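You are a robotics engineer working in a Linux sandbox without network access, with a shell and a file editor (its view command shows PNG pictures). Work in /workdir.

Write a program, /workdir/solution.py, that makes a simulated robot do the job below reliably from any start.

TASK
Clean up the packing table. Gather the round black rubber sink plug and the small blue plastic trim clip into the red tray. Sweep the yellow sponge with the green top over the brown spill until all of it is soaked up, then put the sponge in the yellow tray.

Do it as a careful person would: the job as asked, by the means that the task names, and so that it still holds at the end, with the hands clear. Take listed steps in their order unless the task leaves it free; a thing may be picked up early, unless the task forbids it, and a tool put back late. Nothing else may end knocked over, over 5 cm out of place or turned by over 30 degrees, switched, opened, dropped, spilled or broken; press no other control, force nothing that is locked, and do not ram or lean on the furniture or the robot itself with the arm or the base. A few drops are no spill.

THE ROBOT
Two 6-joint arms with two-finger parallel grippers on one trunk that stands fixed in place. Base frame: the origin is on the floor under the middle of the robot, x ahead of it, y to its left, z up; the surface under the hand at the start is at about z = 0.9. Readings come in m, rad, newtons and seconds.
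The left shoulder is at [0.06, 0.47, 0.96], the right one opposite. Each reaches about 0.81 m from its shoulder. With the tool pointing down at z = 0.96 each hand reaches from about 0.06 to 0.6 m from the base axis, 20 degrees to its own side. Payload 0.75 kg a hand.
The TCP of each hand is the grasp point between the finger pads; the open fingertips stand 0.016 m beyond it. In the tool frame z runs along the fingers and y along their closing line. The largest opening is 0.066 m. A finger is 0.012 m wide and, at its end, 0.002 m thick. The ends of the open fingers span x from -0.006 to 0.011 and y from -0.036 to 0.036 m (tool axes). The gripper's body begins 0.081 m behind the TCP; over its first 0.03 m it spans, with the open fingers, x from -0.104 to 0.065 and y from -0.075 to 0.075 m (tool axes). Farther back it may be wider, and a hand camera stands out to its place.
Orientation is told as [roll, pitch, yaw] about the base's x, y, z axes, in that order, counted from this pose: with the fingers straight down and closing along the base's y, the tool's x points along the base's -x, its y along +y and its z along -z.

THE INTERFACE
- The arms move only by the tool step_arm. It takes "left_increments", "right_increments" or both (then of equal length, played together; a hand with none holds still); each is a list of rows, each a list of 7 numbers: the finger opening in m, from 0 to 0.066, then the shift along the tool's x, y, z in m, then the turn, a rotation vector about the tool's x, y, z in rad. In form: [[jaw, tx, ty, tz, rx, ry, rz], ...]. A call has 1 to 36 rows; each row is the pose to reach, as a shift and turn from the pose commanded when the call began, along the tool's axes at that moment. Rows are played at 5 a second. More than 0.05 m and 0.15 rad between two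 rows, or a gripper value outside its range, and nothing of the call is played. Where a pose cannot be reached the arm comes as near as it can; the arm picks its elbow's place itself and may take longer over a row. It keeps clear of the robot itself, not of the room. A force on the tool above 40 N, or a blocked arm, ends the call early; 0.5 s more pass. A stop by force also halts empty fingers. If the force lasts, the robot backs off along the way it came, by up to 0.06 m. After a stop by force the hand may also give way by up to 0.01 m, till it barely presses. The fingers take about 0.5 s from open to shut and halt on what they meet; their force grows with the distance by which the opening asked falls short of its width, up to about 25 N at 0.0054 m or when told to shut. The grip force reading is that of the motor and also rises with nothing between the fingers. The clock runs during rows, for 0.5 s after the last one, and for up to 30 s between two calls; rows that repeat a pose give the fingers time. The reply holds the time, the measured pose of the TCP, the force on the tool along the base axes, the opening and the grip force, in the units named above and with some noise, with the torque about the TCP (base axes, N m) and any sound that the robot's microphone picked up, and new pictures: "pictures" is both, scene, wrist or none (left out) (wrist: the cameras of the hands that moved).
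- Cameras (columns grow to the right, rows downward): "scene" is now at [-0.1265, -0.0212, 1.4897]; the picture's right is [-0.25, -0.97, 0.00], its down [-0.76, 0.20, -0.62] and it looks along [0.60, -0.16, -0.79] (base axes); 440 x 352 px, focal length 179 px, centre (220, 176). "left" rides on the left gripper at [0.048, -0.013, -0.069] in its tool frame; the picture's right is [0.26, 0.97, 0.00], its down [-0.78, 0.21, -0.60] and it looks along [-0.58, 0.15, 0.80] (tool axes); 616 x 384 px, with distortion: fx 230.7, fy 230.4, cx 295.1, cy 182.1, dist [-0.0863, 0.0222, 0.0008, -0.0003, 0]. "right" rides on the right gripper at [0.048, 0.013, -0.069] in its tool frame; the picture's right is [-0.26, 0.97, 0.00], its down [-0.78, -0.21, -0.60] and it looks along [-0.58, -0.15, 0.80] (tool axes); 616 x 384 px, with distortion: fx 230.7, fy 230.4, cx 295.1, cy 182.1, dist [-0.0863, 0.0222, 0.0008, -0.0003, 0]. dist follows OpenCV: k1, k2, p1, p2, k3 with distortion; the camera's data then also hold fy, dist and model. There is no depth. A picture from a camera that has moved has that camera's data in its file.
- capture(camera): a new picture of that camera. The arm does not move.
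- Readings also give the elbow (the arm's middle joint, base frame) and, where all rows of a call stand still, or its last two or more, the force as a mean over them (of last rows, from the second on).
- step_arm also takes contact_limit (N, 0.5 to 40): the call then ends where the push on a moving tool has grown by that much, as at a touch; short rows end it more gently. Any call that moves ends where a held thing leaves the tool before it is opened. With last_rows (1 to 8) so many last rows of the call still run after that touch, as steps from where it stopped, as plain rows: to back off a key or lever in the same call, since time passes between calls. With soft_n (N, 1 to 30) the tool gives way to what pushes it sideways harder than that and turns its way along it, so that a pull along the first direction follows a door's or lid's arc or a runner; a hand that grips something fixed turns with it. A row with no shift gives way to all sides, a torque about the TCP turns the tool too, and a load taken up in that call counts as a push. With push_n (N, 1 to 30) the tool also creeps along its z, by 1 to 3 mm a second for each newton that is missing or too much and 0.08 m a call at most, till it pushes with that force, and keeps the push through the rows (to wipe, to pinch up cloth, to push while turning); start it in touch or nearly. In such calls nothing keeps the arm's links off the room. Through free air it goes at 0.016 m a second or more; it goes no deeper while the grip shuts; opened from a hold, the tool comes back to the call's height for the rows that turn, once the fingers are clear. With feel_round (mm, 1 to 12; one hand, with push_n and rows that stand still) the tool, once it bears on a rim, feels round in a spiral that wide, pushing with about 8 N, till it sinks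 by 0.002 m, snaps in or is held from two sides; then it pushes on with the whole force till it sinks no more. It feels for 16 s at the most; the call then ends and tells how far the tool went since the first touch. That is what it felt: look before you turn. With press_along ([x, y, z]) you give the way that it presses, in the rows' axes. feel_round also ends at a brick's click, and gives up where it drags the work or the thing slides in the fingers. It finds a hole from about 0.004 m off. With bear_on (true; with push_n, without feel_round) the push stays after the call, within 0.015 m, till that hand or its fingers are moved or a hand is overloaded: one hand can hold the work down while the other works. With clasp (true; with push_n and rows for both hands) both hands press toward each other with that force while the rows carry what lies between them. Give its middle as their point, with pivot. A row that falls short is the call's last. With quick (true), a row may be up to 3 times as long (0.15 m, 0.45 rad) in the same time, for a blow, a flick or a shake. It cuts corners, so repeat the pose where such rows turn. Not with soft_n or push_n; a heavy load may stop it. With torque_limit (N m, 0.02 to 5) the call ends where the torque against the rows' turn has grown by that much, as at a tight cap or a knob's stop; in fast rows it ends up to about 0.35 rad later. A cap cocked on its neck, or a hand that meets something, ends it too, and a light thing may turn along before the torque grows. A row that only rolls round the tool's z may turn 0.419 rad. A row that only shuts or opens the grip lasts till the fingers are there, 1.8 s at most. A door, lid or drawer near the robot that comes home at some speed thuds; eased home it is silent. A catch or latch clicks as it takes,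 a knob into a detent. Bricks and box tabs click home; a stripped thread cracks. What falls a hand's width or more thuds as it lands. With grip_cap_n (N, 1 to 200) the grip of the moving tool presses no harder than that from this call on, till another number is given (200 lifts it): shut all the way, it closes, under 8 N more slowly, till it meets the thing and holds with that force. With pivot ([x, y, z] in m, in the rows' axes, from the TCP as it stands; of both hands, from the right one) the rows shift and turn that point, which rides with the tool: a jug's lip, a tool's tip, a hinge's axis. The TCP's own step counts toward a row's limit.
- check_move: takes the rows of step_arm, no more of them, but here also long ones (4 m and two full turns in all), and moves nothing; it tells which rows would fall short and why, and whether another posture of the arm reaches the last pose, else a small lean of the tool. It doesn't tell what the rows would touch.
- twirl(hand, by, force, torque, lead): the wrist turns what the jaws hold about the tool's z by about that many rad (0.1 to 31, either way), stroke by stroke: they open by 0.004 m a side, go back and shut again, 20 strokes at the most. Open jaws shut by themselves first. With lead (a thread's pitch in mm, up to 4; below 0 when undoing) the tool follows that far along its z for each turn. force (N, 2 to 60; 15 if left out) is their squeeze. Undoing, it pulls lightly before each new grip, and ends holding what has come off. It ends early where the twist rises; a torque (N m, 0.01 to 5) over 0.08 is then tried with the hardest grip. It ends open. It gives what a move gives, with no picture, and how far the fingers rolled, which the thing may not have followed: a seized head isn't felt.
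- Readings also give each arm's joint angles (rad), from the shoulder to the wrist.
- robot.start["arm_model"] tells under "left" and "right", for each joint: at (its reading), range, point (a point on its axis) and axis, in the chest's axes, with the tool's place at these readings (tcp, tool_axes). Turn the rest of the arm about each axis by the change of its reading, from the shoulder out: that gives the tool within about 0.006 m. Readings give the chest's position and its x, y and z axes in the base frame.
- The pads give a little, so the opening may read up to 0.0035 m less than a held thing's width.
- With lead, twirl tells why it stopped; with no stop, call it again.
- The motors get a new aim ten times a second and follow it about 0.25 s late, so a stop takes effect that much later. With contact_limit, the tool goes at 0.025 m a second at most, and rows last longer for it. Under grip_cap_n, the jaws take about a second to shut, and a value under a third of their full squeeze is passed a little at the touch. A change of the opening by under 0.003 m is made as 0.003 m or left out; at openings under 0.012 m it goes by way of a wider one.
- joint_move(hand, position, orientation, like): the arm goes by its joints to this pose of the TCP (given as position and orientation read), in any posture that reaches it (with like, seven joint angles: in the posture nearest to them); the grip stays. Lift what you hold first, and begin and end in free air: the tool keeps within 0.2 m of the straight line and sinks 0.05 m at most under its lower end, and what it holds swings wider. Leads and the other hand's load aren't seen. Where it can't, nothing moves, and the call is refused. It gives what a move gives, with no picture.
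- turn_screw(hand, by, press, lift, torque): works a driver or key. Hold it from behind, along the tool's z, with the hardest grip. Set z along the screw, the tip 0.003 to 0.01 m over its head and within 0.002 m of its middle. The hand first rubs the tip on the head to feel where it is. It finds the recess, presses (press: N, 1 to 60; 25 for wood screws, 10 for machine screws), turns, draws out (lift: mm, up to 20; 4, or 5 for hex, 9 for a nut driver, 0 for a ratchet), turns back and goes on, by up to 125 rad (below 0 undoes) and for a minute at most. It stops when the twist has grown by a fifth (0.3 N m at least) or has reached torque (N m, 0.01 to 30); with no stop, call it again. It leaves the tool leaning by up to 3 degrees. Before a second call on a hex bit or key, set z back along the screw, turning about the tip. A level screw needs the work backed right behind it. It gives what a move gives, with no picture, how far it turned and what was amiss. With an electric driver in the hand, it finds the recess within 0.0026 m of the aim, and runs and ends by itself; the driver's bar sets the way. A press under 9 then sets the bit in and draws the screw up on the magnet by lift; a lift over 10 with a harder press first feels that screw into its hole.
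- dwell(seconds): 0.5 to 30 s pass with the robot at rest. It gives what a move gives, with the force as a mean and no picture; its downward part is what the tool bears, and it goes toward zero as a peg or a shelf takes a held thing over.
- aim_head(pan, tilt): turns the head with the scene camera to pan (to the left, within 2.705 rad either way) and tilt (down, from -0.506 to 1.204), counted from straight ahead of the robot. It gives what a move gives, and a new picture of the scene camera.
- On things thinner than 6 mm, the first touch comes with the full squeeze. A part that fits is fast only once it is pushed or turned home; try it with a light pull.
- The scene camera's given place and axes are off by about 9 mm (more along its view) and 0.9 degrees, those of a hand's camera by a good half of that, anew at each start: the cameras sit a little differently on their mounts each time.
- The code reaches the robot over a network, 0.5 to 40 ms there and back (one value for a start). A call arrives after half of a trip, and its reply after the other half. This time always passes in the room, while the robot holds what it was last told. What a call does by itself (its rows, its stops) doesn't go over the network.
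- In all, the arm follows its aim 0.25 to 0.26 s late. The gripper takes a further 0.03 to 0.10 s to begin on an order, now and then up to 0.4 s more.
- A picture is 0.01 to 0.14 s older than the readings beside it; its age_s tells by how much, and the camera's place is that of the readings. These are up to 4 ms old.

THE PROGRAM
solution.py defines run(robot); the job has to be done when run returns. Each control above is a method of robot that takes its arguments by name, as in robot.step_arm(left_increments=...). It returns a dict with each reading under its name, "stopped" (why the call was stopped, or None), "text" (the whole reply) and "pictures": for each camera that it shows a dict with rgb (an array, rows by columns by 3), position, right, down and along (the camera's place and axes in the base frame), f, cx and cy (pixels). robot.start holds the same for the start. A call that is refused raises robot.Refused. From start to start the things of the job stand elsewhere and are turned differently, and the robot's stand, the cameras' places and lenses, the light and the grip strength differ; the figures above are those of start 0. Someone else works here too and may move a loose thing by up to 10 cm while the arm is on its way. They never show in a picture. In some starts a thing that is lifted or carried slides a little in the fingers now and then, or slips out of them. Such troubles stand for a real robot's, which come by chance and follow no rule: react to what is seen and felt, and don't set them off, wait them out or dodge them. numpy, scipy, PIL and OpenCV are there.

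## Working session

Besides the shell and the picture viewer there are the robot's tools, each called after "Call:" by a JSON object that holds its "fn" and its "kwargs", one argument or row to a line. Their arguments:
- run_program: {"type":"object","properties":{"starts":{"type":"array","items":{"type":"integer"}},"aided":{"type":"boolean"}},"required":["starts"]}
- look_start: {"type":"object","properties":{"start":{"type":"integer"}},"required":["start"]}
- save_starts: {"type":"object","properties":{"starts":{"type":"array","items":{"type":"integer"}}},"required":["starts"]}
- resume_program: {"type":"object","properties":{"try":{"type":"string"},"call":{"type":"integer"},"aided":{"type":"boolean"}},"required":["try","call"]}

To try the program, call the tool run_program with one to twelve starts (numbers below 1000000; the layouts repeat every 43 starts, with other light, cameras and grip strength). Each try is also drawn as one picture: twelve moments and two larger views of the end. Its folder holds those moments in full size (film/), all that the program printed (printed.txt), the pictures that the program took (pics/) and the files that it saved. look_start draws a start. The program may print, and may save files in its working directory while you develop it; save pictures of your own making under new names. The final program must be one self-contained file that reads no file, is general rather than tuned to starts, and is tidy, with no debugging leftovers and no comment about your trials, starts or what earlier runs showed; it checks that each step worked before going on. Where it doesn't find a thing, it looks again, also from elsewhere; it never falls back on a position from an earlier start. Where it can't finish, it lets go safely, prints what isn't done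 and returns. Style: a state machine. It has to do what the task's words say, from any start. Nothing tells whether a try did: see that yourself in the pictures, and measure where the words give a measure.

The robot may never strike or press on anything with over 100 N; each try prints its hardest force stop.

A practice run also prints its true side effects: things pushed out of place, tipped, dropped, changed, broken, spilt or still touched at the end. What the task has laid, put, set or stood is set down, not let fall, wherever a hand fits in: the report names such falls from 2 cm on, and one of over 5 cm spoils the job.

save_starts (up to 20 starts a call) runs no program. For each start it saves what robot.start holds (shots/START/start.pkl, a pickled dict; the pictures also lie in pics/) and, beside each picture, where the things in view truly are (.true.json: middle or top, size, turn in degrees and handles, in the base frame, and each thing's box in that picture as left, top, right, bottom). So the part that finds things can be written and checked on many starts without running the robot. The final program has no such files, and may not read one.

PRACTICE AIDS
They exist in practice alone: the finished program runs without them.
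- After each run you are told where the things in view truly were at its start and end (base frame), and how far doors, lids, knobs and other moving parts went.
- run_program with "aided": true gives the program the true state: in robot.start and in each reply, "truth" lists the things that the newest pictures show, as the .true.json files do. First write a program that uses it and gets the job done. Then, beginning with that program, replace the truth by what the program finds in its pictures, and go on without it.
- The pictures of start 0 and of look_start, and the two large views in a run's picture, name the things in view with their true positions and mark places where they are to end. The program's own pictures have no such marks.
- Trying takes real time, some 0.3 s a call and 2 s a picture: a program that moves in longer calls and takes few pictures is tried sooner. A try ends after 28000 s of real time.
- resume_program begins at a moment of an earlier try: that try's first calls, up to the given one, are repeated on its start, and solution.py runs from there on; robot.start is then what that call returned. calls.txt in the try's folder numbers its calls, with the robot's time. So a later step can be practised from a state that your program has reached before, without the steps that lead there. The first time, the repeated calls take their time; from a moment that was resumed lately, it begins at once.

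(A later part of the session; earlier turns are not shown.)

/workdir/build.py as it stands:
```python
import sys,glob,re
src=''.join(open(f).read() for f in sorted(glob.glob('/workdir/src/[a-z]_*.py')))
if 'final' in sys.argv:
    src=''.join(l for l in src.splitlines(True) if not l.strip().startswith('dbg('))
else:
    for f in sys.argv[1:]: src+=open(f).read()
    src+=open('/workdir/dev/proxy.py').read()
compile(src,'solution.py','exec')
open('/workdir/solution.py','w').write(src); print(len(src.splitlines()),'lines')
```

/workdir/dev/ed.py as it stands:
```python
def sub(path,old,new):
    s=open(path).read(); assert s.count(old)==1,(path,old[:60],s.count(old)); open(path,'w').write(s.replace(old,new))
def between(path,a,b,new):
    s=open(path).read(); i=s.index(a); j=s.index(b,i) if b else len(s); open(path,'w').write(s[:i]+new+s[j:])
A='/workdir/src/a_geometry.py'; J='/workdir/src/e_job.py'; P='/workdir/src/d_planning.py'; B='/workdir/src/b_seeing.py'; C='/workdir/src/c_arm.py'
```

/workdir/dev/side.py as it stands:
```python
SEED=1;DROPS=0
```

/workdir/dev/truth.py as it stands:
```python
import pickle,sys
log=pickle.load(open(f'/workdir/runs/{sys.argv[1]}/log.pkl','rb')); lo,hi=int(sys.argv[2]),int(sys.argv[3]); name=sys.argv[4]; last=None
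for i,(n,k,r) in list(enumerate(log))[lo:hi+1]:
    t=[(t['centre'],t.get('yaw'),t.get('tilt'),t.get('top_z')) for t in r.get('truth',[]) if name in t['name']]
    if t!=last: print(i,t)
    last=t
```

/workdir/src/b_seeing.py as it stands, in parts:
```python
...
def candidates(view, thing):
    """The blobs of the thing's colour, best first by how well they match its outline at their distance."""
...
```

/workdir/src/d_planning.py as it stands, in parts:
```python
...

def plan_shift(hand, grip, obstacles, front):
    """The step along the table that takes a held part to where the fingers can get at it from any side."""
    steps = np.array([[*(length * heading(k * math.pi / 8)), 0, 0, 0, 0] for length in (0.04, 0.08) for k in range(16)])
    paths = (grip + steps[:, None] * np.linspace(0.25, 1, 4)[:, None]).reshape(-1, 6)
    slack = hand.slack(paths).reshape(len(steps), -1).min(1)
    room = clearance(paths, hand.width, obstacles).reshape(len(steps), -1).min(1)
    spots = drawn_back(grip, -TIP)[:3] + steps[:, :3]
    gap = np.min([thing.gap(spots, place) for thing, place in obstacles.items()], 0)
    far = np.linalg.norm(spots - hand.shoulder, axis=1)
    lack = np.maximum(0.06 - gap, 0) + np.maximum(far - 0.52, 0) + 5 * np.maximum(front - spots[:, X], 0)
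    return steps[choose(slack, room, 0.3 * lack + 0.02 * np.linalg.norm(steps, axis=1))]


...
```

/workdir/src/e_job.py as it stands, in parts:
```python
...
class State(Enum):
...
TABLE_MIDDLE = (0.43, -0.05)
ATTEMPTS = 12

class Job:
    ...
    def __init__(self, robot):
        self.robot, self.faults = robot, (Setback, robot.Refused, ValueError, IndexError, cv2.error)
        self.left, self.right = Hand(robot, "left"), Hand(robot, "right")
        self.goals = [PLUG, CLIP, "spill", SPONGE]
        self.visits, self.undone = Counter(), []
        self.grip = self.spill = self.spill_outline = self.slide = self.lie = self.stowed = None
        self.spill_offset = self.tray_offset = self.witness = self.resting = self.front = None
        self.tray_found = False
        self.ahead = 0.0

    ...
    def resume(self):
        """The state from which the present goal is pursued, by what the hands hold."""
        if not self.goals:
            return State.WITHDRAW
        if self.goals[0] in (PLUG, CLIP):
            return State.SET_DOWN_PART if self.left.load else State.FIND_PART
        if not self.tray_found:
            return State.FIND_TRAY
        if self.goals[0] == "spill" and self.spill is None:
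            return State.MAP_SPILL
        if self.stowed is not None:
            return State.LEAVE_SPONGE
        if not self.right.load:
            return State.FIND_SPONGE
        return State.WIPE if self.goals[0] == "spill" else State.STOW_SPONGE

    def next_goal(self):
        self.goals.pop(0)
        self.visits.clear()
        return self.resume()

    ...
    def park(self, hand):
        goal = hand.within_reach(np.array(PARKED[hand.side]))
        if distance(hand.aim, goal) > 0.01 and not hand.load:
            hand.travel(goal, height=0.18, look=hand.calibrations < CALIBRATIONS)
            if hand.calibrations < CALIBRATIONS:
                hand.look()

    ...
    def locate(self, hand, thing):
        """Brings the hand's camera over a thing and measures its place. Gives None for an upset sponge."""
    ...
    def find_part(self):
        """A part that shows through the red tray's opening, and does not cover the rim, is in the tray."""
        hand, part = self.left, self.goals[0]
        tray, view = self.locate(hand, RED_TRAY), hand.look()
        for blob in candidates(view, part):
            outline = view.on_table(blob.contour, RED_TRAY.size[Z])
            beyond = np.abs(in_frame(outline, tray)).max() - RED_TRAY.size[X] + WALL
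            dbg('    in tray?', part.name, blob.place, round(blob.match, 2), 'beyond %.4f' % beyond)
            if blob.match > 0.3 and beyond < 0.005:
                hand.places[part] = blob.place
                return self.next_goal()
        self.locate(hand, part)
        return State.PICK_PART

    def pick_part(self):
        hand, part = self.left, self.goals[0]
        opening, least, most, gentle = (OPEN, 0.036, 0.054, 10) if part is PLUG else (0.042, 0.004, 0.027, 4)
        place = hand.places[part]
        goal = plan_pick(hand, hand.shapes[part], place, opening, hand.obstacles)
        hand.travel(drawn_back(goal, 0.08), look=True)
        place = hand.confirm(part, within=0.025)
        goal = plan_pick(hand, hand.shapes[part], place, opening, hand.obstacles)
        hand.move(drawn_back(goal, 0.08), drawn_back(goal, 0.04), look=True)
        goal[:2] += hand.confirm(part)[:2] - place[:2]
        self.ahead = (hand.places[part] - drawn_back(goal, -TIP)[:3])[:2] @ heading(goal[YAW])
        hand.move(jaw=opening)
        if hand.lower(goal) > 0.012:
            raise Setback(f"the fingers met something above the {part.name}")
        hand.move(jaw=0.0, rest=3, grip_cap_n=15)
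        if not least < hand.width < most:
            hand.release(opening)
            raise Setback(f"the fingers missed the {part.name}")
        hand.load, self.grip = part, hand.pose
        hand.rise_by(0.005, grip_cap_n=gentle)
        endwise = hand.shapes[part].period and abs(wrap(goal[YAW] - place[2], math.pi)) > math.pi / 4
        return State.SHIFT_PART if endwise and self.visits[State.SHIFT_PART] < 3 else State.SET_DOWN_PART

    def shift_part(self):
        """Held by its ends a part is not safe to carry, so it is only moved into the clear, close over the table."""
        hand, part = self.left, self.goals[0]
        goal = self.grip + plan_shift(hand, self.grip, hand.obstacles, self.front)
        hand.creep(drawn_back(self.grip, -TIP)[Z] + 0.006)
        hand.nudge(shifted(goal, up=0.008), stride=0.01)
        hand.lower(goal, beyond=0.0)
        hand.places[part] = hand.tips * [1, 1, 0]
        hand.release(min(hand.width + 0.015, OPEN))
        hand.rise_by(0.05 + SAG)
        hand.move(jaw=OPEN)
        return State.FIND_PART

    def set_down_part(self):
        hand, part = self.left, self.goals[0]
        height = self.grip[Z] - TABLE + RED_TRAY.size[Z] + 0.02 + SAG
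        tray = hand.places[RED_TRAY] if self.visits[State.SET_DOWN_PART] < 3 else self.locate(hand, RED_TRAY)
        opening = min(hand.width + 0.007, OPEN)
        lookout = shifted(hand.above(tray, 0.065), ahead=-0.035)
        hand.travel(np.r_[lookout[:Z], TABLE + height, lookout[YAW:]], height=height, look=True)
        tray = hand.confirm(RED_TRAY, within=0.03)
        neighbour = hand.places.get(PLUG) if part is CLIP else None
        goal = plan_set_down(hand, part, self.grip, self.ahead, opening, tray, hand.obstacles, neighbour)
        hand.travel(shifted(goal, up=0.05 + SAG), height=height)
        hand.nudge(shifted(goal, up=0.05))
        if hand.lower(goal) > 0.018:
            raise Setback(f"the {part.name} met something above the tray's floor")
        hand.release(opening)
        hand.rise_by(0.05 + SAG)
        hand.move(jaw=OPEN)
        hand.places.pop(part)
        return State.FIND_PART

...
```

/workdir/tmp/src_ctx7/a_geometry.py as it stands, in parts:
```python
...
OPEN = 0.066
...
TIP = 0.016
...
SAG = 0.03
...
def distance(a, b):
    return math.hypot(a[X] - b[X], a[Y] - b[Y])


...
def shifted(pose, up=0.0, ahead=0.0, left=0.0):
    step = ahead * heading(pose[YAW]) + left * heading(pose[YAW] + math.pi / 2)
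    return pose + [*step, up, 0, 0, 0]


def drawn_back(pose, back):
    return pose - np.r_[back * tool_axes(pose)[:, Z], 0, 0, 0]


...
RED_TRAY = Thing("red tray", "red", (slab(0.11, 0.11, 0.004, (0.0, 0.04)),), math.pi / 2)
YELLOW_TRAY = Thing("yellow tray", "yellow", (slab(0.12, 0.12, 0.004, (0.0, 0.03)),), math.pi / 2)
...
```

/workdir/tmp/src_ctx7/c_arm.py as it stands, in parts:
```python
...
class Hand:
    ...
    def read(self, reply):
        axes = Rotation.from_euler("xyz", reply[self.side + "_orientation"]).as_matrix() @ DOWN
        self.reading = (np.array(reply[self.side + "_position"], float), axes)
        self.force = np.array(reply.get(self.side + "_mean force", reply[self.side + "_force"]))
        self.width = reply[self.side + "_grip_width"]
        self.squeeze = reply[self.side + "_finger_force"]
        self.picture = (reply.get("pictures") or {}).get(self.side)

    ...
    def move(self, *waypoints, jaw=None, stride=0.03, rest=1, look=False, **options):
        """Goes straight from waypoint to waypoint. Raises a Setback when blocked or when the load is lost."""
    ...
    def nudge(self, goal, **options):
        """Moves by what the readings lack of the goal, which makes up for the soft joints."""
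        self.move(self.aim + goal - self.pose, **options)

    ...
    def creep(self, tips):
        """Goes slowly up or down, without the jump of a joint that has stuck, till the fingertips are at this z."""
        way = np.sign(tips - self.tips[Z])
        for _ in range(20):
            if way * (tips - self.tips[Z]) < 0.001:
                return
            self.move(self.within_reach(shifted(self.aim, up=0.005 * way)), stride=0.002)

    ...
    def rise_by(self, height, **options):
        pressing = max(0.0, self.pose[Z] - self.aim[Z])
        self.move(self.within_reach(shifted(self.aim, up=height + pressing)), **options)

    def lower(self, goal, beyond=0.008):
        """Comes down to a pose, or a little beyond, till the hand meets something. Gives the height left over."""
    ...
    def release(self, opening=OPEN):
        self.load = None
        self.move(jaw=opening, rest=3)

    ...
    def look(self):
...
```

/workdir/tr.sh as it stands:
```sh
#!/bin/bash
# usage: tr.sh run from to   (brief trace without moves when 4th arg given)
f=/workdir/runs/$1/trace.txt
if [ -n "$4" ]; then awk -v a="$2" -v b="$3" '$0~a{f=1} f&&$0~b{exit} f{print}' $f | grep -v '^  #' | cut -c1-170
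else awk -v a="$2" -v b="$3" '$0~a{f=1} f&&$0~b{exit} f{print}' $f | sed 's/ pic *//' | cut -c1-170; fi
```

```bash
cd /workdir; grep -H "not where it was" runs/*/printed.txt | sort | uniq -c | cut -c1-140; python3 dev/sum.py 050; ./tr.sh 050_start21 'STATE FIND_PART' 'zzzz' | head -40 | cut -c1-160
```

```text
      2 runs/011_start3/printed.txt:PICK_PART: the sink plug is not where it was
      1 runs/012_start3/printed.txt:PICK_PART: the trim clip is not where it was
      1 runs/014_start2/printed.txt:PICK_PART: the sink plug is not where it was
      1 runs/014_start4/printed.txt:PICK_PART: the sink plug is not where it was
     16 runs/015_start8/printed.txt:FREE_SPONGE: the sponge is not where it was
      1 runs/015_start8/printed.txt:PICK_PART: the trim clip is not where it was
      1 runs/016_start7/printed.txt:PICK_PART: the trim clip is not where it was
      1 runs/016_start8/printed.txt:PICK_PART: the sink plug is not where it was
      1 runs/018_start0/printed.txt:PICK_PART: the trim clip is not where it was
      1 runs/018_start13/printed.txt:PICK_PART: the sink plug is not where it was
      1 runs/018_start7/printed.txt:FIND_TRAY: the yellow tray is not where it was
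      1 runs/028_start12/printed.txt:plain 18 17 0 | roll 0 | drop 15 0 | 3 plain SETBACK the sponge is not where it was
      2 runs/029_start14/printed.txt:SET_DOWN_PART: the red tray is not where it was
      1 runs/030_start19/printed.txt:PICK_PART: the trim clip is not where it was
      1 runs/031_start48/printed.txt:PICK_PART: the sink plug is not where it was
      1 runs/032_start2/printed.txt:10 roll SETBACK the sponge is not where it was
      1 runs/032_start2/printed.txt:11 spin SETBACK the sponge is not where it was
      1 runs/032_start2/printed.txt:3 drag SETBACK the sponge is not where it was
      1 runs/032_start2/printed.txt:4 roll SETBACK the sponge is not where it was
      1 runs/032_start2/printed.txt:5 spin SETBACK the sponge is not where it was
      1 runs/032_start2/printed.txt:6 drag SETBACK the sponge is not where it was
      1 runs/032_start2/printed.txt:7 roll SETBACK the sponge is not where it was
      1 runs/032_start2/printed.txt:8 spin SETBACK the sponge is not where it was
      1 runs/032_start2/printed.txt:9 drag SETBACK the sponge is not where it was
      1 runs/032_start2/printed.txt:drag 11(0.03,0.00) 11(0.02,0.00) 12(0.01,-0.02) m9 | roll 11(-0.01,-0.01) 45(0.33,0.05) 12(-0.00,-0.06) 
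      1 runs/034_start3/printed.txt:FIND_TRAY: the yellow tray is not where it was
      1 runs/034_start43/printed.txt:FIND_TRAY: the yellow tray is not where it was
      1 runs/035_start53/printed.txt:FIND_TRAY: the yellow tray is not where it was
      1 runs/037_start50/printed.txt:PICK_PART: the trim clip is not where it was
      1 runs/039_start48/printed.txt:level ([-16, 49], 69) level ([22, 56], 64) level ([1, 67], 87) STOW_SPONGE: the yellow tray is not wher
      1 runs/039_start51/printed.txt:FIND_TRAY: the yellow tray is not where it was
      1 runs/041_start95/printed.txt:PICK_PART: the sink plug is not where it was
      1 runs/042_start100/printed.txt:STOW_SPONGE: the yellow tray is not where it was
      1 runs/042_start86/printed.txt:FIND_TRAY: the yellow tray is not where it was
      1 runs/043_start21/printed.txt:PICK_PART: the sink plug is not where it was
      1 runs/046_start55/printed.txt:PICK_PART: the sink plug is not where it was
      1 runs/047_start44/printed.txt:PICK_PART: the sink plug is not where it was
      8 runs/047_start50/printed.txt:PICK_PART: the sink plug is not where it was
      1 runs/047_start52/printed.txt:PICK_PART: the sink plug is not where it was
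      1 runs/047_start59/printed.txt:PICK_PART: the sink plug is not where it was
      1 runs/048_start44/printed.txt:    raise Setback(f"the {thing.name} is not where it was")
      1 runs/048_start44/printed.txt:<run_path>.Setback: the trim clip is not where it was
      1 runs/050_start21/printed.txt:PICK_PART: the sink plug is not where it was
050_start21 fpfpfpfpfpfpfpfpfpfpfpfpffpdfYMFPWCSsLHLF. Fmax 30 low [3, 7, 0] slides 11 ahead [7, 5, 6] rem ['0'] intray ['[0.0002 0.0019]'] tilt ['2.4', '0.7', '0.7', '8.1', '0.4', '0.6', '0.7', '1.5'] watch [[0, 0], [-2, 4]]
050_start22 fpdffpdfYMFPWCSsLF. Fmax 34 low [5, 11, 5, 4, 0] slides 11 ahead [6, 5, 5] rem ['0'] intray ['[-0.0063  0.0017]'] tilt ['0.5', '3.5', '2.6', '2.6', '2.6', '2.7', '2.8'] watch [[0, -2], [-4, 3]]
050_start86 fpdffpdfYMFUFPWCSsLF. Fmax 33 low [4, 1, 2, 2, 0, 0] slides 11 ahead [7, 6, 6] rem ['0'] intray ['[-0.0049 -0.0012]'] tilt ['2.6', '1.3', '1.5', '1.5', '1.7', '2.5', '2.0'] watch [[2, -1], [0, 1]]
050_start87 fpdffpdfYMFUFPWCSsLF. Fmax 29 low [3, 0, 6, 3, -2, 1] slides 11 ahead [3, 3, 3] rem ['0'] intray ['[0.0075 0.0059]'] tilt ['2.3', '2.5', '1.1', '2.2', '2.2', '1.8', '1.4', '1.4'] watch [[1, 0], [0, 3]]
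050_start88 fpdffpdfYMFPWCSsLF. Fmax 33 low [4, 2, 5, 7, -2] slides 11 ahead [7, 6, 6] rem ['0'] intray ['[-0.0059 -0.0063]'] tilt ['1.6', '2.2', '2.2', '1.9', '1.7', '1.6'] watch [[3, -2], [2, -2]]
050_start89 fpdffpdfYMFPWCSsLF. Fmax 32 low [4, 11, 7, 5, 1] slides 11 ahead [5, 3, 4] rem ['0'] intray ['[-0.0003  0.0049]'] tilt ['1.3', '0.5', '0.5', '0.6', '1.0', '2.2'] watch [[0, 1]]
STATE FIND_PART
  #4 l t=13.8 n=17 p=[0.4571, 0.1854, 1.086] o=[-0.01, -0.122, -0.625] F=[-17.05, 12.45, -11.87] w=0.066 ff=0.1
    calibrate left 3 [-0.0007  0.0003  0.001 ] 0.0006
    fit red tray [0.5016 0.1645 1.5836] err [ 3.2 -3.4] 0.0079 match 0.92 misfit 0.52 shown 1.00 belied 0.00
    see red tray  [0.5016 0.1645 1.5836] twist [ 3.2 -3.4 -0. ] rise 0.0079
    calibrate left 4 [-0.0007  0.0003  0.001 ] 0.0006
    in tray? sink plug [ 0.7007 -0.5921  0.    ] 0.57 beyond 0.6540
  #5 l t=16.3 n=9 p=[0.4812, 0.0418, 1.025] o=[-0.096, -0.452, -0.752] F=[-17.83, 17.5, -7.32] w=0.066 ff=0.1
    calibrate left 5 [-0.0005  0.0004  0.0012] 0.0005
    fit sink plug [ 0.5477 -0.0169 -0.793 ] err [-1.   0.1] -0.004 match 0.95 misfit 0.52 shown 0.89 belied 0.08
    see sink plug  [ 0.5477 -0.0169 -0.793 ] twist [ 2.2 -3.3  0. ] rise 0.0039
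STATE PICK_PART
    choose: slack 0.0350 room 0.0194 cost 0.0090
  #6 l t=19.5 n=12 p=[0.4855, 0.0013, 0.9759] o=[-0.091, -0.756, -0.216] F=[3.4, -4.7, 6.6] w=0.066 ff=0.0
    fit sink plug [ 0.5466 -0.014  -0.0608] err [-1.4 -0.4] -0.0024 match 0.94 misfit 0.55 shown 0.95 belied 0.04
    see sink plug  [ 0.5466 -0.014  -0.0608] twist [ 0.9 -3.7  0.1] rise 0.0015
    choose: slack 0.0350 room 0.0208 cost 0.0093
  #7 l t=21.1 n=4 p=[0.5084, -0.003, 0.9426] o=[-0.051, -0.757, -0.243] F=[-15.0, 17.3, -0.7] w=0.066 ff=0.0
    fit sink plug [ 0.6072 -0.0405  0.1399] err [-0.1  0.1] -0.0021 match 0.89 misfit 0.40 shown 0.96 belied 0.04
    see sink plug  [ 0.6072 -0.0405  0.1399] twist [ 0.7 -3.7  0.1] rise -0.0006
SETBACK the sink plug is not where it was
  #8 l t=22.3 n=3 p=[0.5092, -0.0043, 0.9769] o=[-0.021, -0.736, -0.27] F=[0.8, -0.4, -5.9] w=0.066 ff=0.0
STATE FIND_PART
  #9 l t=25.5 n=13 p=[0.4648, 0.1893, 1.0692] o=[-0.054, -0.084, -0.597] F=[-2.63, 1.08, -8.93] w=0.066 ff=0.1
    fit red tray [0.4965 0.1627 0.0159] err [2.  1.3] 0.0078 match 0.93 misfit 0.41 shown 0.99 belied 0.01
    see red tray  [0.4965 0.1627 0.0159] twist [ 2.7 -2.4  0. ] rise 0.0072
    in tray? sink plug [ 0.6375 -0.0536  0.    ] 0.82 beyond 0.1506
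  #10 l t=28.3 n=11 p=[0.5348, 0.0307, 1.0187] o=[-0.089, -0.653, -0.695] F=[5.1, -2.7, 7.6] w=0.066 ff=0.0
    fit sink plug [ 0.6422 -0.0606  0.154 ] err [-1.1 -0.6] -0.0034 match 0.92 misfit 0.44 shown 0.93 belied 0.06
    see sink plug  [ 0.6422 -0.0606  0.154 ] twist [ 1.6 -3.   0. ] rise 0.0038
  #11 l t=29.8 n=4 p=[0.5556, 0.0171, 1.0083] o=[-0.086, -0.769, -0.684] F=[3.6, -4.1, 6.9] w=0.066 ff=0.2
    fit sink plug [ 0.6409 -0.0601 -0.1941] err [-1.  -0.5] -0.0041 match 0.93 misfit 0.43 shown 0.94 belied 0.06
    see sink plug  [ 0.6409 -0.0601 -0.1941] twist [ 0.5 -3.5  0.1] rise -0.0003
STATE PICK_PART
SETBACK it lies out of reach
STATE FIND_PART
  #12 l t=32.9 n=12 p=[0.4598, 0.1875, 1.0746] o=[-0.052, -0.098, -0.611] F=[18.22, -12.97, 6.66] w=0.066 ff=0.1
    fit red tray [0.5005 0.1647 0.0108] err [ 2.7 -0.1] 0.0071 match 0.94 misfit 0.46 shown 1.00 belied 0.00
    see red tray  [0.5005 0.1647 0.0108] twist [ 3.2 -3.5 -0. ] rise 0.0068
    in tray? sink plug [ 0.6412 -0.0528  0.    ] 0.84 beyond 0.1514
```

```bash
cd /workdir; python3 - <<'E'
exec(open('/workdir/dev/ed.py').read())
sub(P,'''def plan_shift(hand, grip, obstacles, front):
    """The step along the table that takes a held part to where the fingers can get at it from any side."""''','''def plan_shift(hand, grip, obstacles, front, shoulder):
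    """The step along the table that takes a held part into the clear and within easy reach of a shoulder."""''')
sub(P,"far = np.linalg.norm(spots - hand.shoulder, axis=1)","far = np.linalg.norm(spots - shoulder, axis=1)")
sub(J,'''        hand, part = self.left, self.goals[0]
        tray, view = self.locate(hand, RED_TRAY), hand.look()
        for blob in candidates(view, part):''','''        left, right, part = self.left, self.right, self.goals[0]
        self.park(right)
        tray, view = self.locate(left, RED_TRAY), left.look()
        for blob in candidates(view, part):''')
sub(J,'''                hand.places[part] = blob.place
                return self.next_goal()
        self.locate(hand, part)
        return State.PICK_PART

    def pick_part(self):
        hand, part = self.left, self.goals[0]
''','''                left.places[part] = blob.place
                return self.next_goal()
        place, self.picker = self.locate(left, part), left
        if distance(place, left.shoulder) > max(FARTHEST_PICK, distance(place, right.shoulder)):
            self.park(left)
            self.locate(right, YELLOW_TRAY)
            self.picker, right.places[part] = right, place
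            right.places[RED_TRAY] = tray + (self.locate(right, part) - place) * [1, 1, 0]
        return State.PICK_PART

    def pick_part(self):
        """A part that is held by its ends, or by the right hand, is not carried to the tray but only shifted."""
        hand, part = self.picker, self.goals[0]
''')
sub(J,'''        return State.SHIFT_PART if endwise and self.visits[State.SHIFT_PART] < 3 else State.SET_DOWN_PART
''','''        if hand is self.right or (endwise and self.visits[State.SHIFT_PART] < 3):
            return State.SHIFT_PART
        return State.SET_DOWN_PART
''')
between(J,"    def shift_part(self):","    def set_down_part(self):",'''    def shift_part(self):
        """Moves the part, close over the table, to where the left hand can take it well."""
        hand, part = self.picker, self.goals[0]
        goal = self.grip + plan_shift(hand, self.grip, hand.obstacles, self.front, self.left.shoulder)
        hand.creep(drawn_back(self.grip, -TIP)[Z] + 0.006)
        hand.nudge(shifted(goal, up=0.008), stride=0.01)
        hand.lower(goal, beyond=0.0)
        self.left.places[part] = hand.tips * [1, 1, 0]
        hand.release(min(hand.width + 0.015, OPEN))
        hand.rise_by(0.05 + SAG)
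        hand.move(jaw=OPEN, grip_cap_n=200)
        return State.FIND_PART

''')
sub(J,'''            return State.SET_DOWN_PART if self.left.load else State.FIND_PART
''','''            return State.SET_DOWN_PART if self.left.load else State.SHIFT_PART if self.right.load else State.FIND_PART
''')
sub(J,"ATTEMPTS = 12","FARTHEST_PICK = 0.74\nATTEMPTS = 12")
sub(J,"self.spill_offset = self.tray_offset = self.witness =","self.spill_offset = self.tray_offset = self.picker = self.witness =")
E
python3 build.py; cat dev/exp18.py
```

```text
1475 lines

def run(robot):
    job=Job(robot); job.survey(); h=job.left
    rng=np.random.default_rng(int(robot.start['left_position'][0]*1e4)+SEED)
    job.locate(h,RED_TRAY); p=job.locate(h,PLUG)
    b=h.bearing(p); d=distance(p,h.shoulder); far=rng.uniform(0.745,0.785)
    h.travel(shifted(pointing(p[:2]-0.04*heading(b),0.008,b,0.7),up=0.06),jaw=0.025)
    h.lower(pointing(p[:2]-0.04*heading(b),0.008,b,0.7)); h.move(shifted(h.aim,up=0.002))
    for r in np.linspace(d-0.03,far-0.0215,8):
        h.nudge(h.within_reach(pointing(h.shoulder[:2]+r*heading(b),0.008,b,0.7+0.25*(r-d+0.03)/(far-d)),0.015),stride=0.006)
    h.move(drawn_back(h.aim,0.08)); h.move(jaw=OPEN,look=True)
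    t=[t for t in robot.step_arm(left_increments=[[0.066,0,0,0,0,0,0]],pictures='both')['truth'] if t['name']=='sink plug']
    print('pushed to',[round(distance(x['centre'],h.shoulder),3) for x in t])
    h.places.pop(PLUG); job.goals=[PLUG]
    job.run()
```

Call:
{"fn": "run_program", "kwargs": {
  "starts": [21],
  "aided": true
}}

```text
start 21: the program ran to its end; ended at 285 s after 160 calls; force stops 0; side effects: none; picture: runs/051_start21/film.png
truly, at the start (base frame, m): trim clip middle [0.38, 0.125, 0.909], turned -7.0 degrees; parts tray middle [0.488, 0.161, 0.92], turned -89.0 degrees; sink plug middle [0.538, -0.017, 0.91], turned 109.0 degrees; sponge middle [0.432, -0.273, 0.916]; parts tray middle [0.562, -0.161, 0.915], turned -98.0 degrees; brake pad box middle [0.38, -0.45, 0.937], turned -86.0 degrees
truly, at the end (base frame, m): trim clip middle [0.464, 0.171, 0.913], turned 0.0 degrees; parts tray middle [0.489, 0.164, 0.92], turned -89.0 degrees; sink plug middle [0.498, 0.153, 0.914], turned 80.0 degrees; sponge middle [0.559, -0.161, 0.92]; parts tray middle [0.562, -0.161, 0.915], turned -98.0 degrees; brake pad box middle [0.38, -0.45, 0.937], turned -86.0 degrees; fuel filter box middle [0.38, -0.63, 0.97], turned -98.0 degrees
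truly, parts that move: top packing table drawer slides from 0 (shut) to 336 (open) mm: 0 at the start, 0 to 0 on the way, 0 at the end; second packing table drawer slides from 0 (shut) to 336 (open) mm: 0 at the start, 0 to 0 on the way, 0 at the end
PICK_PART: the sink plug is not where it was
The job is done.
```

```bash
cd /workdir; python3 dev/sum.py 051; python3 dev/truth.py 051_start21 0 70 plug | head -20; ./tr.sh 051_start21 'SETBACK' 'STATE SET_DOWN' | cut -c1-160 | grep -v "fit \|calibrate"
```

```text
051_start21 fpfpdffpdfYMFPWCSsLHLF. Fmax 30 low [2, 0, 4, 7, 1] slides 10 ahead [7, 5, 5] rem ['0'] intray ['[-0.0019  0.0014]'] tilt ['2.4', '0.6', '0.6', '8.4', '0.2', '0.7', '0.7', '1.5'] watch [[-1, 0], [-2, 3]]
0 [([0.538, -0.017, 0.91], 109.0, 0, None)]
7 [([0.594, 0.0, 0.91], 113.0, 0, None)]
22 [([0.596, 0.004, 0.91], 113.0, 0, None)]
24 [([0.457, 0.189, 0.989], 76.0, 57, None)]
25 [([0.504, 0.148, 0.988], 79.0, 27, None)]
26 [([0.502, 0.15, 0.972], 79.0, 25, None)]
27 [([0.502, 0.15, 0.968], 79.0, 24, None)]
28 [([0.504, 0.151, 0.968], 79.0, 24, None)]
29 [([0.503, 0.151, 0.962], 79.0, 25, None)]
30 [([0.503, 0.15, 0.952], 79.0, 25, None)]
31 [([0.503, 0.15, 0.942], 79.0, 25, None)]
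32 [([0.503, 0.15, 0.932], 79.0, 25, None)]
33 [([0.502, 0.147, 0.926], 78.0, 25, None)]
34 [([0.501, 0.147, 0.922], 78.0, 25, None)]
35 [([0.502, 0.146, 0.922], 78.0, 24, None)]
36 [([0.502, 0.147, 0.922], 79.0, 23, None)]
37 [([0.498, 0.15, 0.914], 81.0, 0, None)]
65 [([0.498, 0.153, 0.914], 81.0, 0, None)]
66 [([0.498, 0.153, 0.914], 80.0, 0, None)]
SETBACK the sink plug is not where it was
  #8 l t=22.3 n=3 p=[0.5106, -0.004, 0.9818] o=[-0.031, -0.717, -0.263] F=[-6.1, 8.6, -7.3] w=0.066 ff=0.1
STATE FIND_PART
  #9 l t=25.5 n=13 p=[0.4655, 0.1887, 1.0664] o=[-0.059, -0.089, -0.599] F=[-1.07, -0.13, -9.06] w=0.066 ff=0.0
    see red tray  [0.4964 0.1622 1.5863] twist [ 2.6 -2.3  0. ] rise 0.0070
    in tray? sink plug [0.6024 0.002  0.    ] 0.83 beyond 0.1005
  #10 l t=27.9 n=9 p=[0.5333, 0.0655, 1.0229] o=[-0.08, -0.56, -0.665] F=[-1.9, 2.5, 3.4] w=0.066 ff=0.1
    see sink plug  [ 0.6044 -0.0017 -0.0293] twist [ 1.6 -2.7  0. ] rise 0.0040
STATE PICK_PART
    choose: slack 0.0211 room 0.0120 cost 0.0103
  #11 l t=31.3 n=13 p=[0.5346, 0.0136, 0.967] o=[-0.079, -0.888, -0.15] F=[3.8, -4.6, 6.0] w=0.066 ff=0.0
    see sink plug  [ 0.603   0.0042 -0.103 ] twist [ 1.2 -3.4  0.1] rise 0.0011
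    choose: slack 0.0297 room 0.0071 cost 0.0107
  #12 l t=32.9 n=4 p=[0.5601, 0.0132, 0.9357] o=[-0.054, -0.911, -0.167] F=[-14.9, 17.6, 1.2] w=0.066 ff=0.1
    see sink plug  [ 0.6012  0.0041 -0.3732] twist [ 1.  -3.7  0.1] rise 0.0012
  #13 l t=33.7 n=1 p=[0.5602, 0.013, 0.9359] o=[-0.054, -0.913, -0.167] F=[-15.55, 17.35, 0.79] w=0.066 ff=0.0
  #14 l t=35.0 n=4 p=[0.5911, 0.0037, 0.9255] o=[-0.075, -0.936, -0.155] F=[-18.02, 20.97, -0.29] w=0.066 ff=0.1
  #15 l t=36.2 n=3 p=[0.5932, 0.0063, 0.918] o=[-0.054, -0.925, -0.175] F=[-17.96, 20.19, 0.67] w=0.066 ff=0.1
  #16 l t=37.3 n=3 p=[0.5941, 0.0069, 0.9157] o=[-0.053, -0.923, -0.175] F=[-11.33, 11.73, 2.98] w=0.066 ff=0.1
  #17 l t=38.4 n=3 p=[0.5944, 0.0066, 0.9147] o=[-0.052, -0.927, -0.174] F=[-13.8, 14.08, 4.57] w=0.066 ff=0.1
  #18 l t=39.6 n=3 p=[0.5954, 0.006, 0.9148] o=[-0.058, -0.934, -0.169] F=[-8.15, 7.17, 6.81] w=0.066 ff=0.1
  #19 l t=40.7 n=3 p=[0.5961, 0.0049, 0.9146] o=[-0.061, -0.942, -0.169] F=[-3.86, 1.0, 8.53] w=0.066 ff=0.1
  #20 l t=41.8 n=3 p=[0.5966, 0.0045, 0.9145] o=[-0.061, -0.948, -0.169] F=[-1.4, -1.98, 10.18] w=0.066 ff=0.0
  #21 l t=42.7 n=2 p=[0.5966, 0.0045, 0.9144] o=[-0.058, -0.948, -0.174] F=[6.7, -10.2, 10.3] w=0.066 ff=0.1
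    lowered, off [ 0.0039 -0.0015  0.0016 -0.0087  0.0328 -0.004 ]
  #22 l t=44.9 n=3 p=[0.5998, 0.0082, 0.9143] o=[-0.052, -0.948, -0.176] F=[-2.85, 1.14, 9.24] w=0.0432 ff=13.4{'grip_cap_n': 15}  
  #23 l t=45.8 n=2 p=[0.5989, 0.0086, 0.9144] o=[-0.056, -0.962, -0.183] F=[19.5, -22.0, 2.2] w=0.0432 ff=11.2{'grip_cap_n': 10}  
```

```bash
cd /workdir; sed -i 's/far=rng.uniform(0.745,0.785)/far=rng.uniform(0.765,0.79)/; s/job.goals=\[PLUG\]/job.goals=[PLUG]/' dev/exp18.py; python3 build.py dev/side.py dev/exp18.py
```

```text
1491 lines
```

Call:
{"fn": "run_program", "kwargs": {
  "starts": [64,107,43,150],
  "aided": true
}}

```text
start 64: the program crashed; ended at 39 s after 24 calls; force stops 1, the hardest at 40 N; side effects: sink plug is still touched; picture: runs/052_start64/film.png
truly, at the start (base frame, m): trim clip middle [0.38, 0.125, 0.909], turned -7.0 degrees; parts tray middle [0.488, 0.161, 0.92], turned -89.0 degrees; sink plug middle [0.538, -0.017, 0.91], turned 109.0 degrees; sponge middle [0.432, -0.273, 0.916]; parts tray middle [0.562, -0.161, 0.915], turned -98.0 degrees; brake pad box middle [0.38, -0.45, 0.937], turned -86.0 degrees
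truly, at the end (base frame, m): parts tray middle [0.488, 0.161, 0.92], turned -89.0 degrees; sink plug middle [0.592, -0.074, 0.911], turned 108.0 degrees; sponge middle [0.432, -0.273, 0.916]; parts tray middle [0.562, -0.161, 0.915], turned -98.0 degrees; brake pad box middle [0.38, -0.45, 0.937], turned -86.0 degrees; fuel filter box middle [0.38, -0.63, 0.97], turned -98.0 degrees; marker pen middle [0.801, 0.164, 0.909], turned 55.0 degrees; tape dispenser middle [0.891, -0.042, 0.936], turned 66.0 degrees; open job card middle [0.71, -0.43, 0.914], turned 90.0 degrees; oil filter box middle [0.446, -0.066, 0.532], turned -88.0 degrees; oil filter box middle [0.449, 0.036, 0.532], turned -88.0 degrees; top packing table drawer middle [0.424, -0.405, 0.72], slid to 0.0 (shut 0.0, open 0.336); oil filter box middle [0.447, 0.136, 0.532], turned -92.0 degrees
truly, parts that move: top packing table drawer slides from 0 (shut) to 336 (open) mm: 0 at the start, 0 to 0 on the way, 0 at the end
Traceback (most recent call last):
  File "solution.py", line 1490, in run
    try: _main(p)
         ~~~~~^^^
  File "solution.py", line 1459, in run
    h.nudge(h.within_reach(pointing(h.shoulder[:2]+r*heading(b),0.008,b,0.7+0.25*(r-d+0.03)/(far-d)),0.015),stride=0.006)
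    ~~~~~~~^^^^^^^^^^^^^^^^^^^^^^^^^^^^^^^^^^^^^^^^^^^^^^^^^^^^^^^^^^^^^^^^^^^^^^^^^^^^^^^^^^^^^^^^^^^^^^^^^^^^^^^^^^^^^^
  File "solution.py", line 584, in nudge
    self.move(self.aim + goal - self.pose, **options)
    ~~~~~~~~~^^^^^^^^^^^^^^^^^^^^^^^^^^^^^^^^^^^^^^^^
  File "solution.py", line 580, in move
    raise Setback(f"the {self.side} arm was stopped on its way")
<run_path>.Setback: the left arm was stopped on its way

start 107: the program crashed; ended at 40 s after 25 calls; force stops 1, the hardest at 40 N; side effects: none; picture: runs/052_start107/film.png
truly, at the start (base frame, m): trim clip middle [0.38, 0.125, 0.909], turned -7.0 degrees; parts tray middle [0.488, 0.161, 0.92], turned -89.0 degrees; sink plug middle [0.538, -0.017, 0.91], turned 109.0 degrees; sponge middle [0.432, -0.273, 0.916]; parts tray middle [0.562, -0.161, 0.915], turned -98.0 degrees; brake pad box middle [0.38, -0.45, 0.937], turned -86.0 degrees
truly, at the end (base frame, m): parts tray middle [0.488, 0.161, 0.92], turned -89.0 degrees; sink plug middle [0.592, -0.074, 0.91], turned 107.0 degrees; sponge middle [0.432, -0.273, 0.916]; parts tray middle [0.562, -0.161, 0.915], turned -98.0 degrees; brake pad box middle [0.38, -0.45, 0.937], turned -86.0 degrees; fuel filter box middle [0.38, -0.63, 0.97], turned -98.0 degrees; marker pen middle [0.801, 0.164, 0.909], turned 55.0 degrees; tape dispenser middle [0.891, -0.042, 0.936], turned 66.0 degrees; oil filter box middle [0.446, -0.066, 0.532], turned -88.0 degrees; open job card middle [0.71, -0.43, 0.914], turned 90.0 degrees; oil filter box middle [0.449, 0.036, 0.532], turned -88.0 degrees; top packing table drawer middle [0.424, -0.405, 0.72], slid to 0.0 (shut 0.0, open 0.336); oil filter box middle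 [0.447, 0.136, 0.532], turned -92.0 degrees
truly, parts that move: top packing table drawer slides from 0 (shut) to 336 (open) mm: 0 at the start, 0 to 0 on the way, 0 at the end
Traceback (most recent call last):
  File "solution.py", line 1490, in run
    try: _main(p)
         ~~~~~^^^
  File "solution.py", line 1459, in run
    h.nudge(h.within_reach(pointing(h.shoulder[:2]+r*heading(b),0.008,b,0.7+0.25*(r-d+0.03)/(far-d)),0.015),stride=0.006)
    ~~~~~~~^^^^^^^^^^^^^^^^^^^^^^^^^^^^^^^^^^^^^^^^^^^^^^^^^^^^^^^^^^^^^^^^^^^^^^^^^^^^^^^^^^^^^^^^^^^^^^^^^^^^^^^^^^^^^^
  File "solution.py", line 584, in nudge
    self.move(self.aim + goal - self.pose, **options)
    ~~~~~~~~~^^^^^^^^^^^^^^^^^^^^^^^^^^^^^^^^^^^^^^^^
  File "solution.py", line 580, in move
    raise Setback(f"the {self.side} arm was stopped on its way")
<run_path>.Setback: the left arm was stopped on its way

start 43: the program crashed; ended at 32 s after 18 calls; force stops 1, the hardest at 40 N; side effects: none; picture: runs/052_start43/film.png
truly, at the start (base frame, m): parts tray middle [0.317, 0.02, 0.92], turned 177.0 degrees; sink plug middle [0.507, 0.098, 0.91], turned 132.0 degrees; sponge middle [0.404, -0.312, 0.916]; parts tray middle [0.637, -0.13, 0.915], turned -99.0 degrees; brake pad box middle [0.38, -0.45, 0.937], turned -86.0 degrees
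truly, at the end (base frame, m): trim clip middle [0.487, 0.243, 0.909], turned -3.0 degrees; parts tray middle [0.317, 0.02, 0.92], turned 177.0 degrees; sink plug middle [0.507, 0.098, 0.91], turned 133.0 degrees; sponge middle [0.404, -0.312, 0.916]; parts tray middle [0.637, -0.13, 0.915], turned -99.0 degrees; brake pad box middle [0.38, -0.45, 0.937], turned -86.0 degrees; fuel filter box middle [0.38, -0.63, 0.97], turned -98.0 degrees; marker pen middle [0.801, 0.164, 0.909], turned 55.0 degrees; oil filter box middle [0.447, 0.136, 0.532], turned -92.0 degrees; oil filter box middle [0.449, 0.036, 0.532], turned -88.0 degrees; oil filter box middle [0.447, 0.238, 0.532], turned -90.0 degrees; oil filter box middle [0.446, -0.066, 0.532], turned -88.0 degrees; tape dispenser middle [0.891, -0.042, 0.936], turned 66.0 degrees
Traceback (most recent call last):
  File "solution.py", line 1490, in run
    try: _main(p)
         ~~~~~^^^
  File "solution.py", line 1459, in run
    h.nudge(h.within_reach(pointing(h.shoulder[:2]+r*heading(b),0.008,b,0.7+0.25*(r-d+0.03)/(far-d)),0.015),stride=0.006)
    ~~~~~~~^^^^^^^^^^^^^^^^^^^^^^^^^^^^^^^^^^^^^^^^^^^^^^^^^^^^^^^^^^^^^^^^^^^^^^^^^^^^^^^^^^^^^^^^^^^^^^^^^^^^^^^^^^^^^^
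  File "solution.py", line 584, in nudge
    self.move(self.aim + goal - self.pose, **options)
    ~~~~~~~~~^^^^^^^^^^^^^^^^^^^^^^^^^^^^^^^^^^^^^^^^
  File "solution.py", line 580, in move
    raise Setback(f"the {self.side} arm was stopped on its way")
<run_path>.Setback: the left arm was stopped on its way

start 150: the program crashed; ended at 38 s after 23 calls; force stops 1, the hardest at 40 N; side effects: sink plug is still touched; picture: runs/052_start150/film.png
truly, at the start (base frame, m): trim clip middle [0.38, 0.125, 0.909], turned -7.0 degrees; parts tray middle [0.488, 0.161, 0.92], turned -89.0 degrees; sink plug middle [0.538, -0.017, 0.91], turned 109.0 degrees; sponge middle [0.432, -0.273, 0.916]; parts tray middle [0.562, -0.161, 0.915], turned -98.0 degrees; brake pad box middle [0.38, -0.45, 0.937], turned -86.0 degrees
truly, at the end (base frame, m): trim clip middle [0.38, 0.125, 0.909], turned -7.0 degrees; parts tray middle [0.488, 0.161, 0.92], turned -89.0 degrees; sink plug middle [0.59, -0.07, 0.911], turned 115.0 degrees; sponge middle [0.432, -0.273, 0.916]; parts tray middle [0.562, -0.161, 0.915], turned -98.0 degrees; brake pad box middle [0.38, -0.45, 0.937], turned -86.0 degrees; fuel filter box middle [0.38, -0.63, 0.97], turned -98.0 degrees; marker pen middle [0.801, 0.164, 0.909], turned 55.0 degrees; tape dispenser middle [0.891, -0.042, 0.936], turned 66.0 degrees; oil filter box middle [0.446, -0.066, 0.532], turned -88.0 degrees; open job card middle [0.71, -0.43, 0.914], turned 90.0 degrees; oil filter box middle [0.449, 0.036, 0.532], turned -88.0 degrees; top packing table drawer middle [0.424, -0.405, 0.72], slid to 0.0 (shut 0.0, open 0.336); oil filter box middle [0.447, 0.136, 0.532], turned -92.0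 degrees
truly, parts that move: top packing table drawer slides from 0 (shut) to 336 (open) mm: 0 at the start, 0 to 0 on the way, 0 at the end
Traceback (most recent call last):
  File "solution.py", line 1490, in run
    try: _main(p)
         ~~~~~^^^
  File "solution.py", line 1459, in run
    h.nudge(h.within_reach(pointing(h.shoulder[:2]+r*heading(b),0.008,b,0.7+0.25*(r-d+0.03)/(far-d)),0.015),stride=0.006)
    ~~~~~~~^^^^^^^^^^^^^^^^^^^^^^^^^^^^^^^^^^^^^^^^^^^^^^^^^^^^^^^^^^^^^^^^^^^^^^^^^^^^^^^^^^^^^^^^^^^^^^^^^^^^^^^^^^^^^^
  File "solution.py", line 584, in nudge
    self.move(self.aim + goal - self.pose, **options)
    ~~~~~~~~~^^^^^^^^^^^^^^^^^^^^^^^^^^^^^^^^^^^^^^^^
  File "solution.py", line 580, in move
    raise Setback(f"the {self.side} arm was stopped on its way")
<run_path>.Setback: the left arm was stopped on its way
```

```bash
cd /workdir; for s in 43 64; do tail -12 runs/052_start$s/trace.txt | cut -c1-260; echo; done; sed -i 's/^    for r in np.linspace(d-0.03,far-0.0215,8):/    for r in np.linspace(d-0.03,far-0.0215,8):\n      try:/; s/^        h.nudge(h.within_reach(pointing(h.shoulder\(.*\)$/        h.nudge(h.within_reach(pointing(h.shoulder\1\n      except Setback: break/' dev/exp18.py; cat dev/exp18.py
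```

```text
  #8 l t=20.4 n=3 p=[0.4683, 0.1298, 0.9519] o=[0.037, -0.697, -0.712] F=[1.96, -1.63, 6.51] w=0.025 ff=0.0 pic   
  #9 l t=21.6 n=3 p=[0.4691, 0.1292, 0.9424] o=[0.044, -0.705, -0.726] F=[0.75, -1.98, 6.32] w=0.025 ff=0.1 pic   
  #10 l t=22.7 n=3 p=[0.4693, 0.1293, 0.9327] o=[0.035, -0.7, -0.714] F=[2.09, -1.54, 6.14] w=0.025 ff=0.1 pic   
  #11 l t=23.9 n=3 p=[0.4693, 0.1301, 0.923] o=[0.042, -0.695, -0.719] F=[2.13, -1.19, 6.16] w=0.025 ff=0.1 pic   
  #12 l t=25.0 n=3 p=[0.4698, 0.1298, 0.9184] o=[0.044, -0.695, -0.721] F=[1.87, -1.25, 6.37] w=0.025 ff=0.0 pic   
  #13 l t=26.2 n=3 p=[0.4701, 0.1295, 0.9163] o=[0.044, -0.7, -0.721] F=[1.24, -0.36, 8.81] w=0.0247 ff=0.1 pic   
  #14 l t=27.3 n=3 p=[0.471, 0.1287, 0.9162] o=[0.043, -0.709, -0.719] F=[-0.3, 0.67, 11.5] w=0.0247 ff=0.1 pic   
  #15 l t=28.3 n=2 p=[0.4711, 0.1288, 0.9162] o=[0.043, -0.709, -0.719] F=[-4.2, 4.0, 8.8] w=0.0247 ff=0.1 pic   
    lowered, off [ 0.0021 -0.0007  0.0019  0.0015  0.0107  0.0024]
  #16 l t=29.2 n=2 p=[0.471, 0.1288, 0.9162] o=[0.04, -0.708, -0.719] F=[-1.6, 0.7, 6.4] w=0.0247 ff=0.1 pic   
  #17 l t=30.4 n=3 p=[0.4748, 0.1253, 0.9164] o=[0.042, -0.696, -0.721] F=[-15.2, 13.1, 7.0] w=0.0247 ff=0.0 pic   
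  #18 l t=31.6 n=7 p=[0.4824, 0.1182, 0.9161] o=[0.038, -0.705, -0.716] F=[4.4, -5.6, 1.8] w=0.0247 ff=0.0 pic  stopped in row 4 (left hand): the force on the tool passed its limit at 40 N (the readings are from after the stop); the commanded pose is now the m

  #14 l t=26.8 n=3 p=[0.5085, 0.0163, 0.9182] o=[-0.063, -0.681, -0.757] F=[3.14, -3.28, 7.66] w=0.0248 ff=0.0 pic   
  #15 l t=27.9 n=3 p=[0.5092, 0.0157, 0.9183] o=[-0.062, -0.689, -0.758] F=[2.57, -3.05, 10.27] w=0.0248 ff=0.0 pic   
  #16 l t=28.9 n=2 p=[0.5092, 0.0157, 0.9183] o=[-0.062, -0.689, -0.758] F=[-1.1, -0.4, 9.0] w=0.0248 ff=0.0 pic   
    lowered, off [-0.0001 -0.0022  0.0014 -0.0072  0.0028 -0.0021]
  #17 l t=29.8 n=2 p=[0.5091, 0.0158, 0.9184] o=[-0.063, -0.688, -0.757] F=[-2.4, 1.5, 6.6] w=0.0248 ff=0.1 pic   
  #18 l t=30.9 n=3 p=[0.5141, 0.0121, 0.9183] o=[-0.064, -0.681, -0.751] F=[-17.4, 17.6, 4.7] w=0.0248 ff=0.1 pic   
  #19 l t=32.3 n=4 p=[0.5259, 0.0025, 0.9181] o=[-0.054, -0.724, -0.749] F=[-17.1, 17.6, 5.8] w=0.0248 ff=0.1 pic   
  #20 l t=33.6 n=4 p=[0.5362, -0.009, 0.9179] o=[-0.063, -0.769, -0.747] F=[-11.5, 10.4, 7.2] w=0.0248 ff=0.4 pic   
  #21 l t=35.0 n=4 p=[0.5457, -0.019, 0.9178] o=[-0.068, -0.806, -0.741] F=[-18.7, 17.6, 8.3] w=0.0248 ff=0.0 pic   
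  #22 l t=36.3 n=4 p=[0.5551, -0.0274, 0.9174] o=[-0.07, -0.844, -0.731] F=[-18.6, 18.5, 10.0] w=0.0248 ff=0.0 pic   
  #23 l t=37.6 n=4 p=[0.5649, -0.0383, 0.9172] o=[-0.072, -0.887, -0.735] F=[-16.4, 17.5, 10.7] w=0.0248 ff=0.0 pic   
  #24 l t=38.8 n=4 p=[0.5726, -0.0466, 0.917] o=[-0.073, -0.918, -0.733] F=[16.8, -16.6, 4.4] w=0.0248 ff=0.1 pic  stopped in row 4 (left hand): the force on the tool passed its limit at 40 N (the readings are from after the stop); the commanded pose is now th


def run(robot):
    job=Job(robot); job.survey(); h=job.left
    rng=np.random.default_rng(int(robot.start['left_position'][0]*1e4)+SEED)
    job.locate(h,RED_TRAY); p=job.locate(h,PLUG)
    b=h.bearing(p); d=distance(p,h.shoulder); far=rng.uniform(0.765,0.79)
    h.travel(shifted(pointing(p[:2]-0.04*heading(b),0.008,b,0.7),up=0.06),jaw=0.025)
    h.lower(pointing(p[:2]-0.04*heading(b),0.008,b,0.7)); h.move(shifted(h.aim,up=0.002))
    for r in np.linspace(d-0.03,far-0.0215,8):
      try:
        h.nudge(h.within_reach(pointing(h.shoulder[:2]+r*heading(b),0.008,b,0.7+0.25*(r-d+0.03)/(far-d)),0.015),stride=0.006)
      except Setback: break
    h.move(drawn_back(h.aim,0.08)); h.move(jaw=OPEN,look=True)
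    t=[t for t in robot.step_arm(left_increments=[[0.066,0,0,0,0,0,0]],pictures='both')['truth'] if t['name']=='sink plug']
    print('pushed to',[round(distance(x['centre'],h.shoulder),3) for x in t])
    h.places.pop(PLUG); job.goals=[PLUG]
    job.run()
```

```bash
cd /workdir; sed -i 's/h.move(shifted(h.aim,up=0.002))/h.creep(h.tips[2]+0.003)/; s/r\*heading(b),0.008,b/r*heading(b),0.013,b/' dev/exp18.py; python3 build.py dev/side.py dev/exp18.py
```

```text
1493 lines
```

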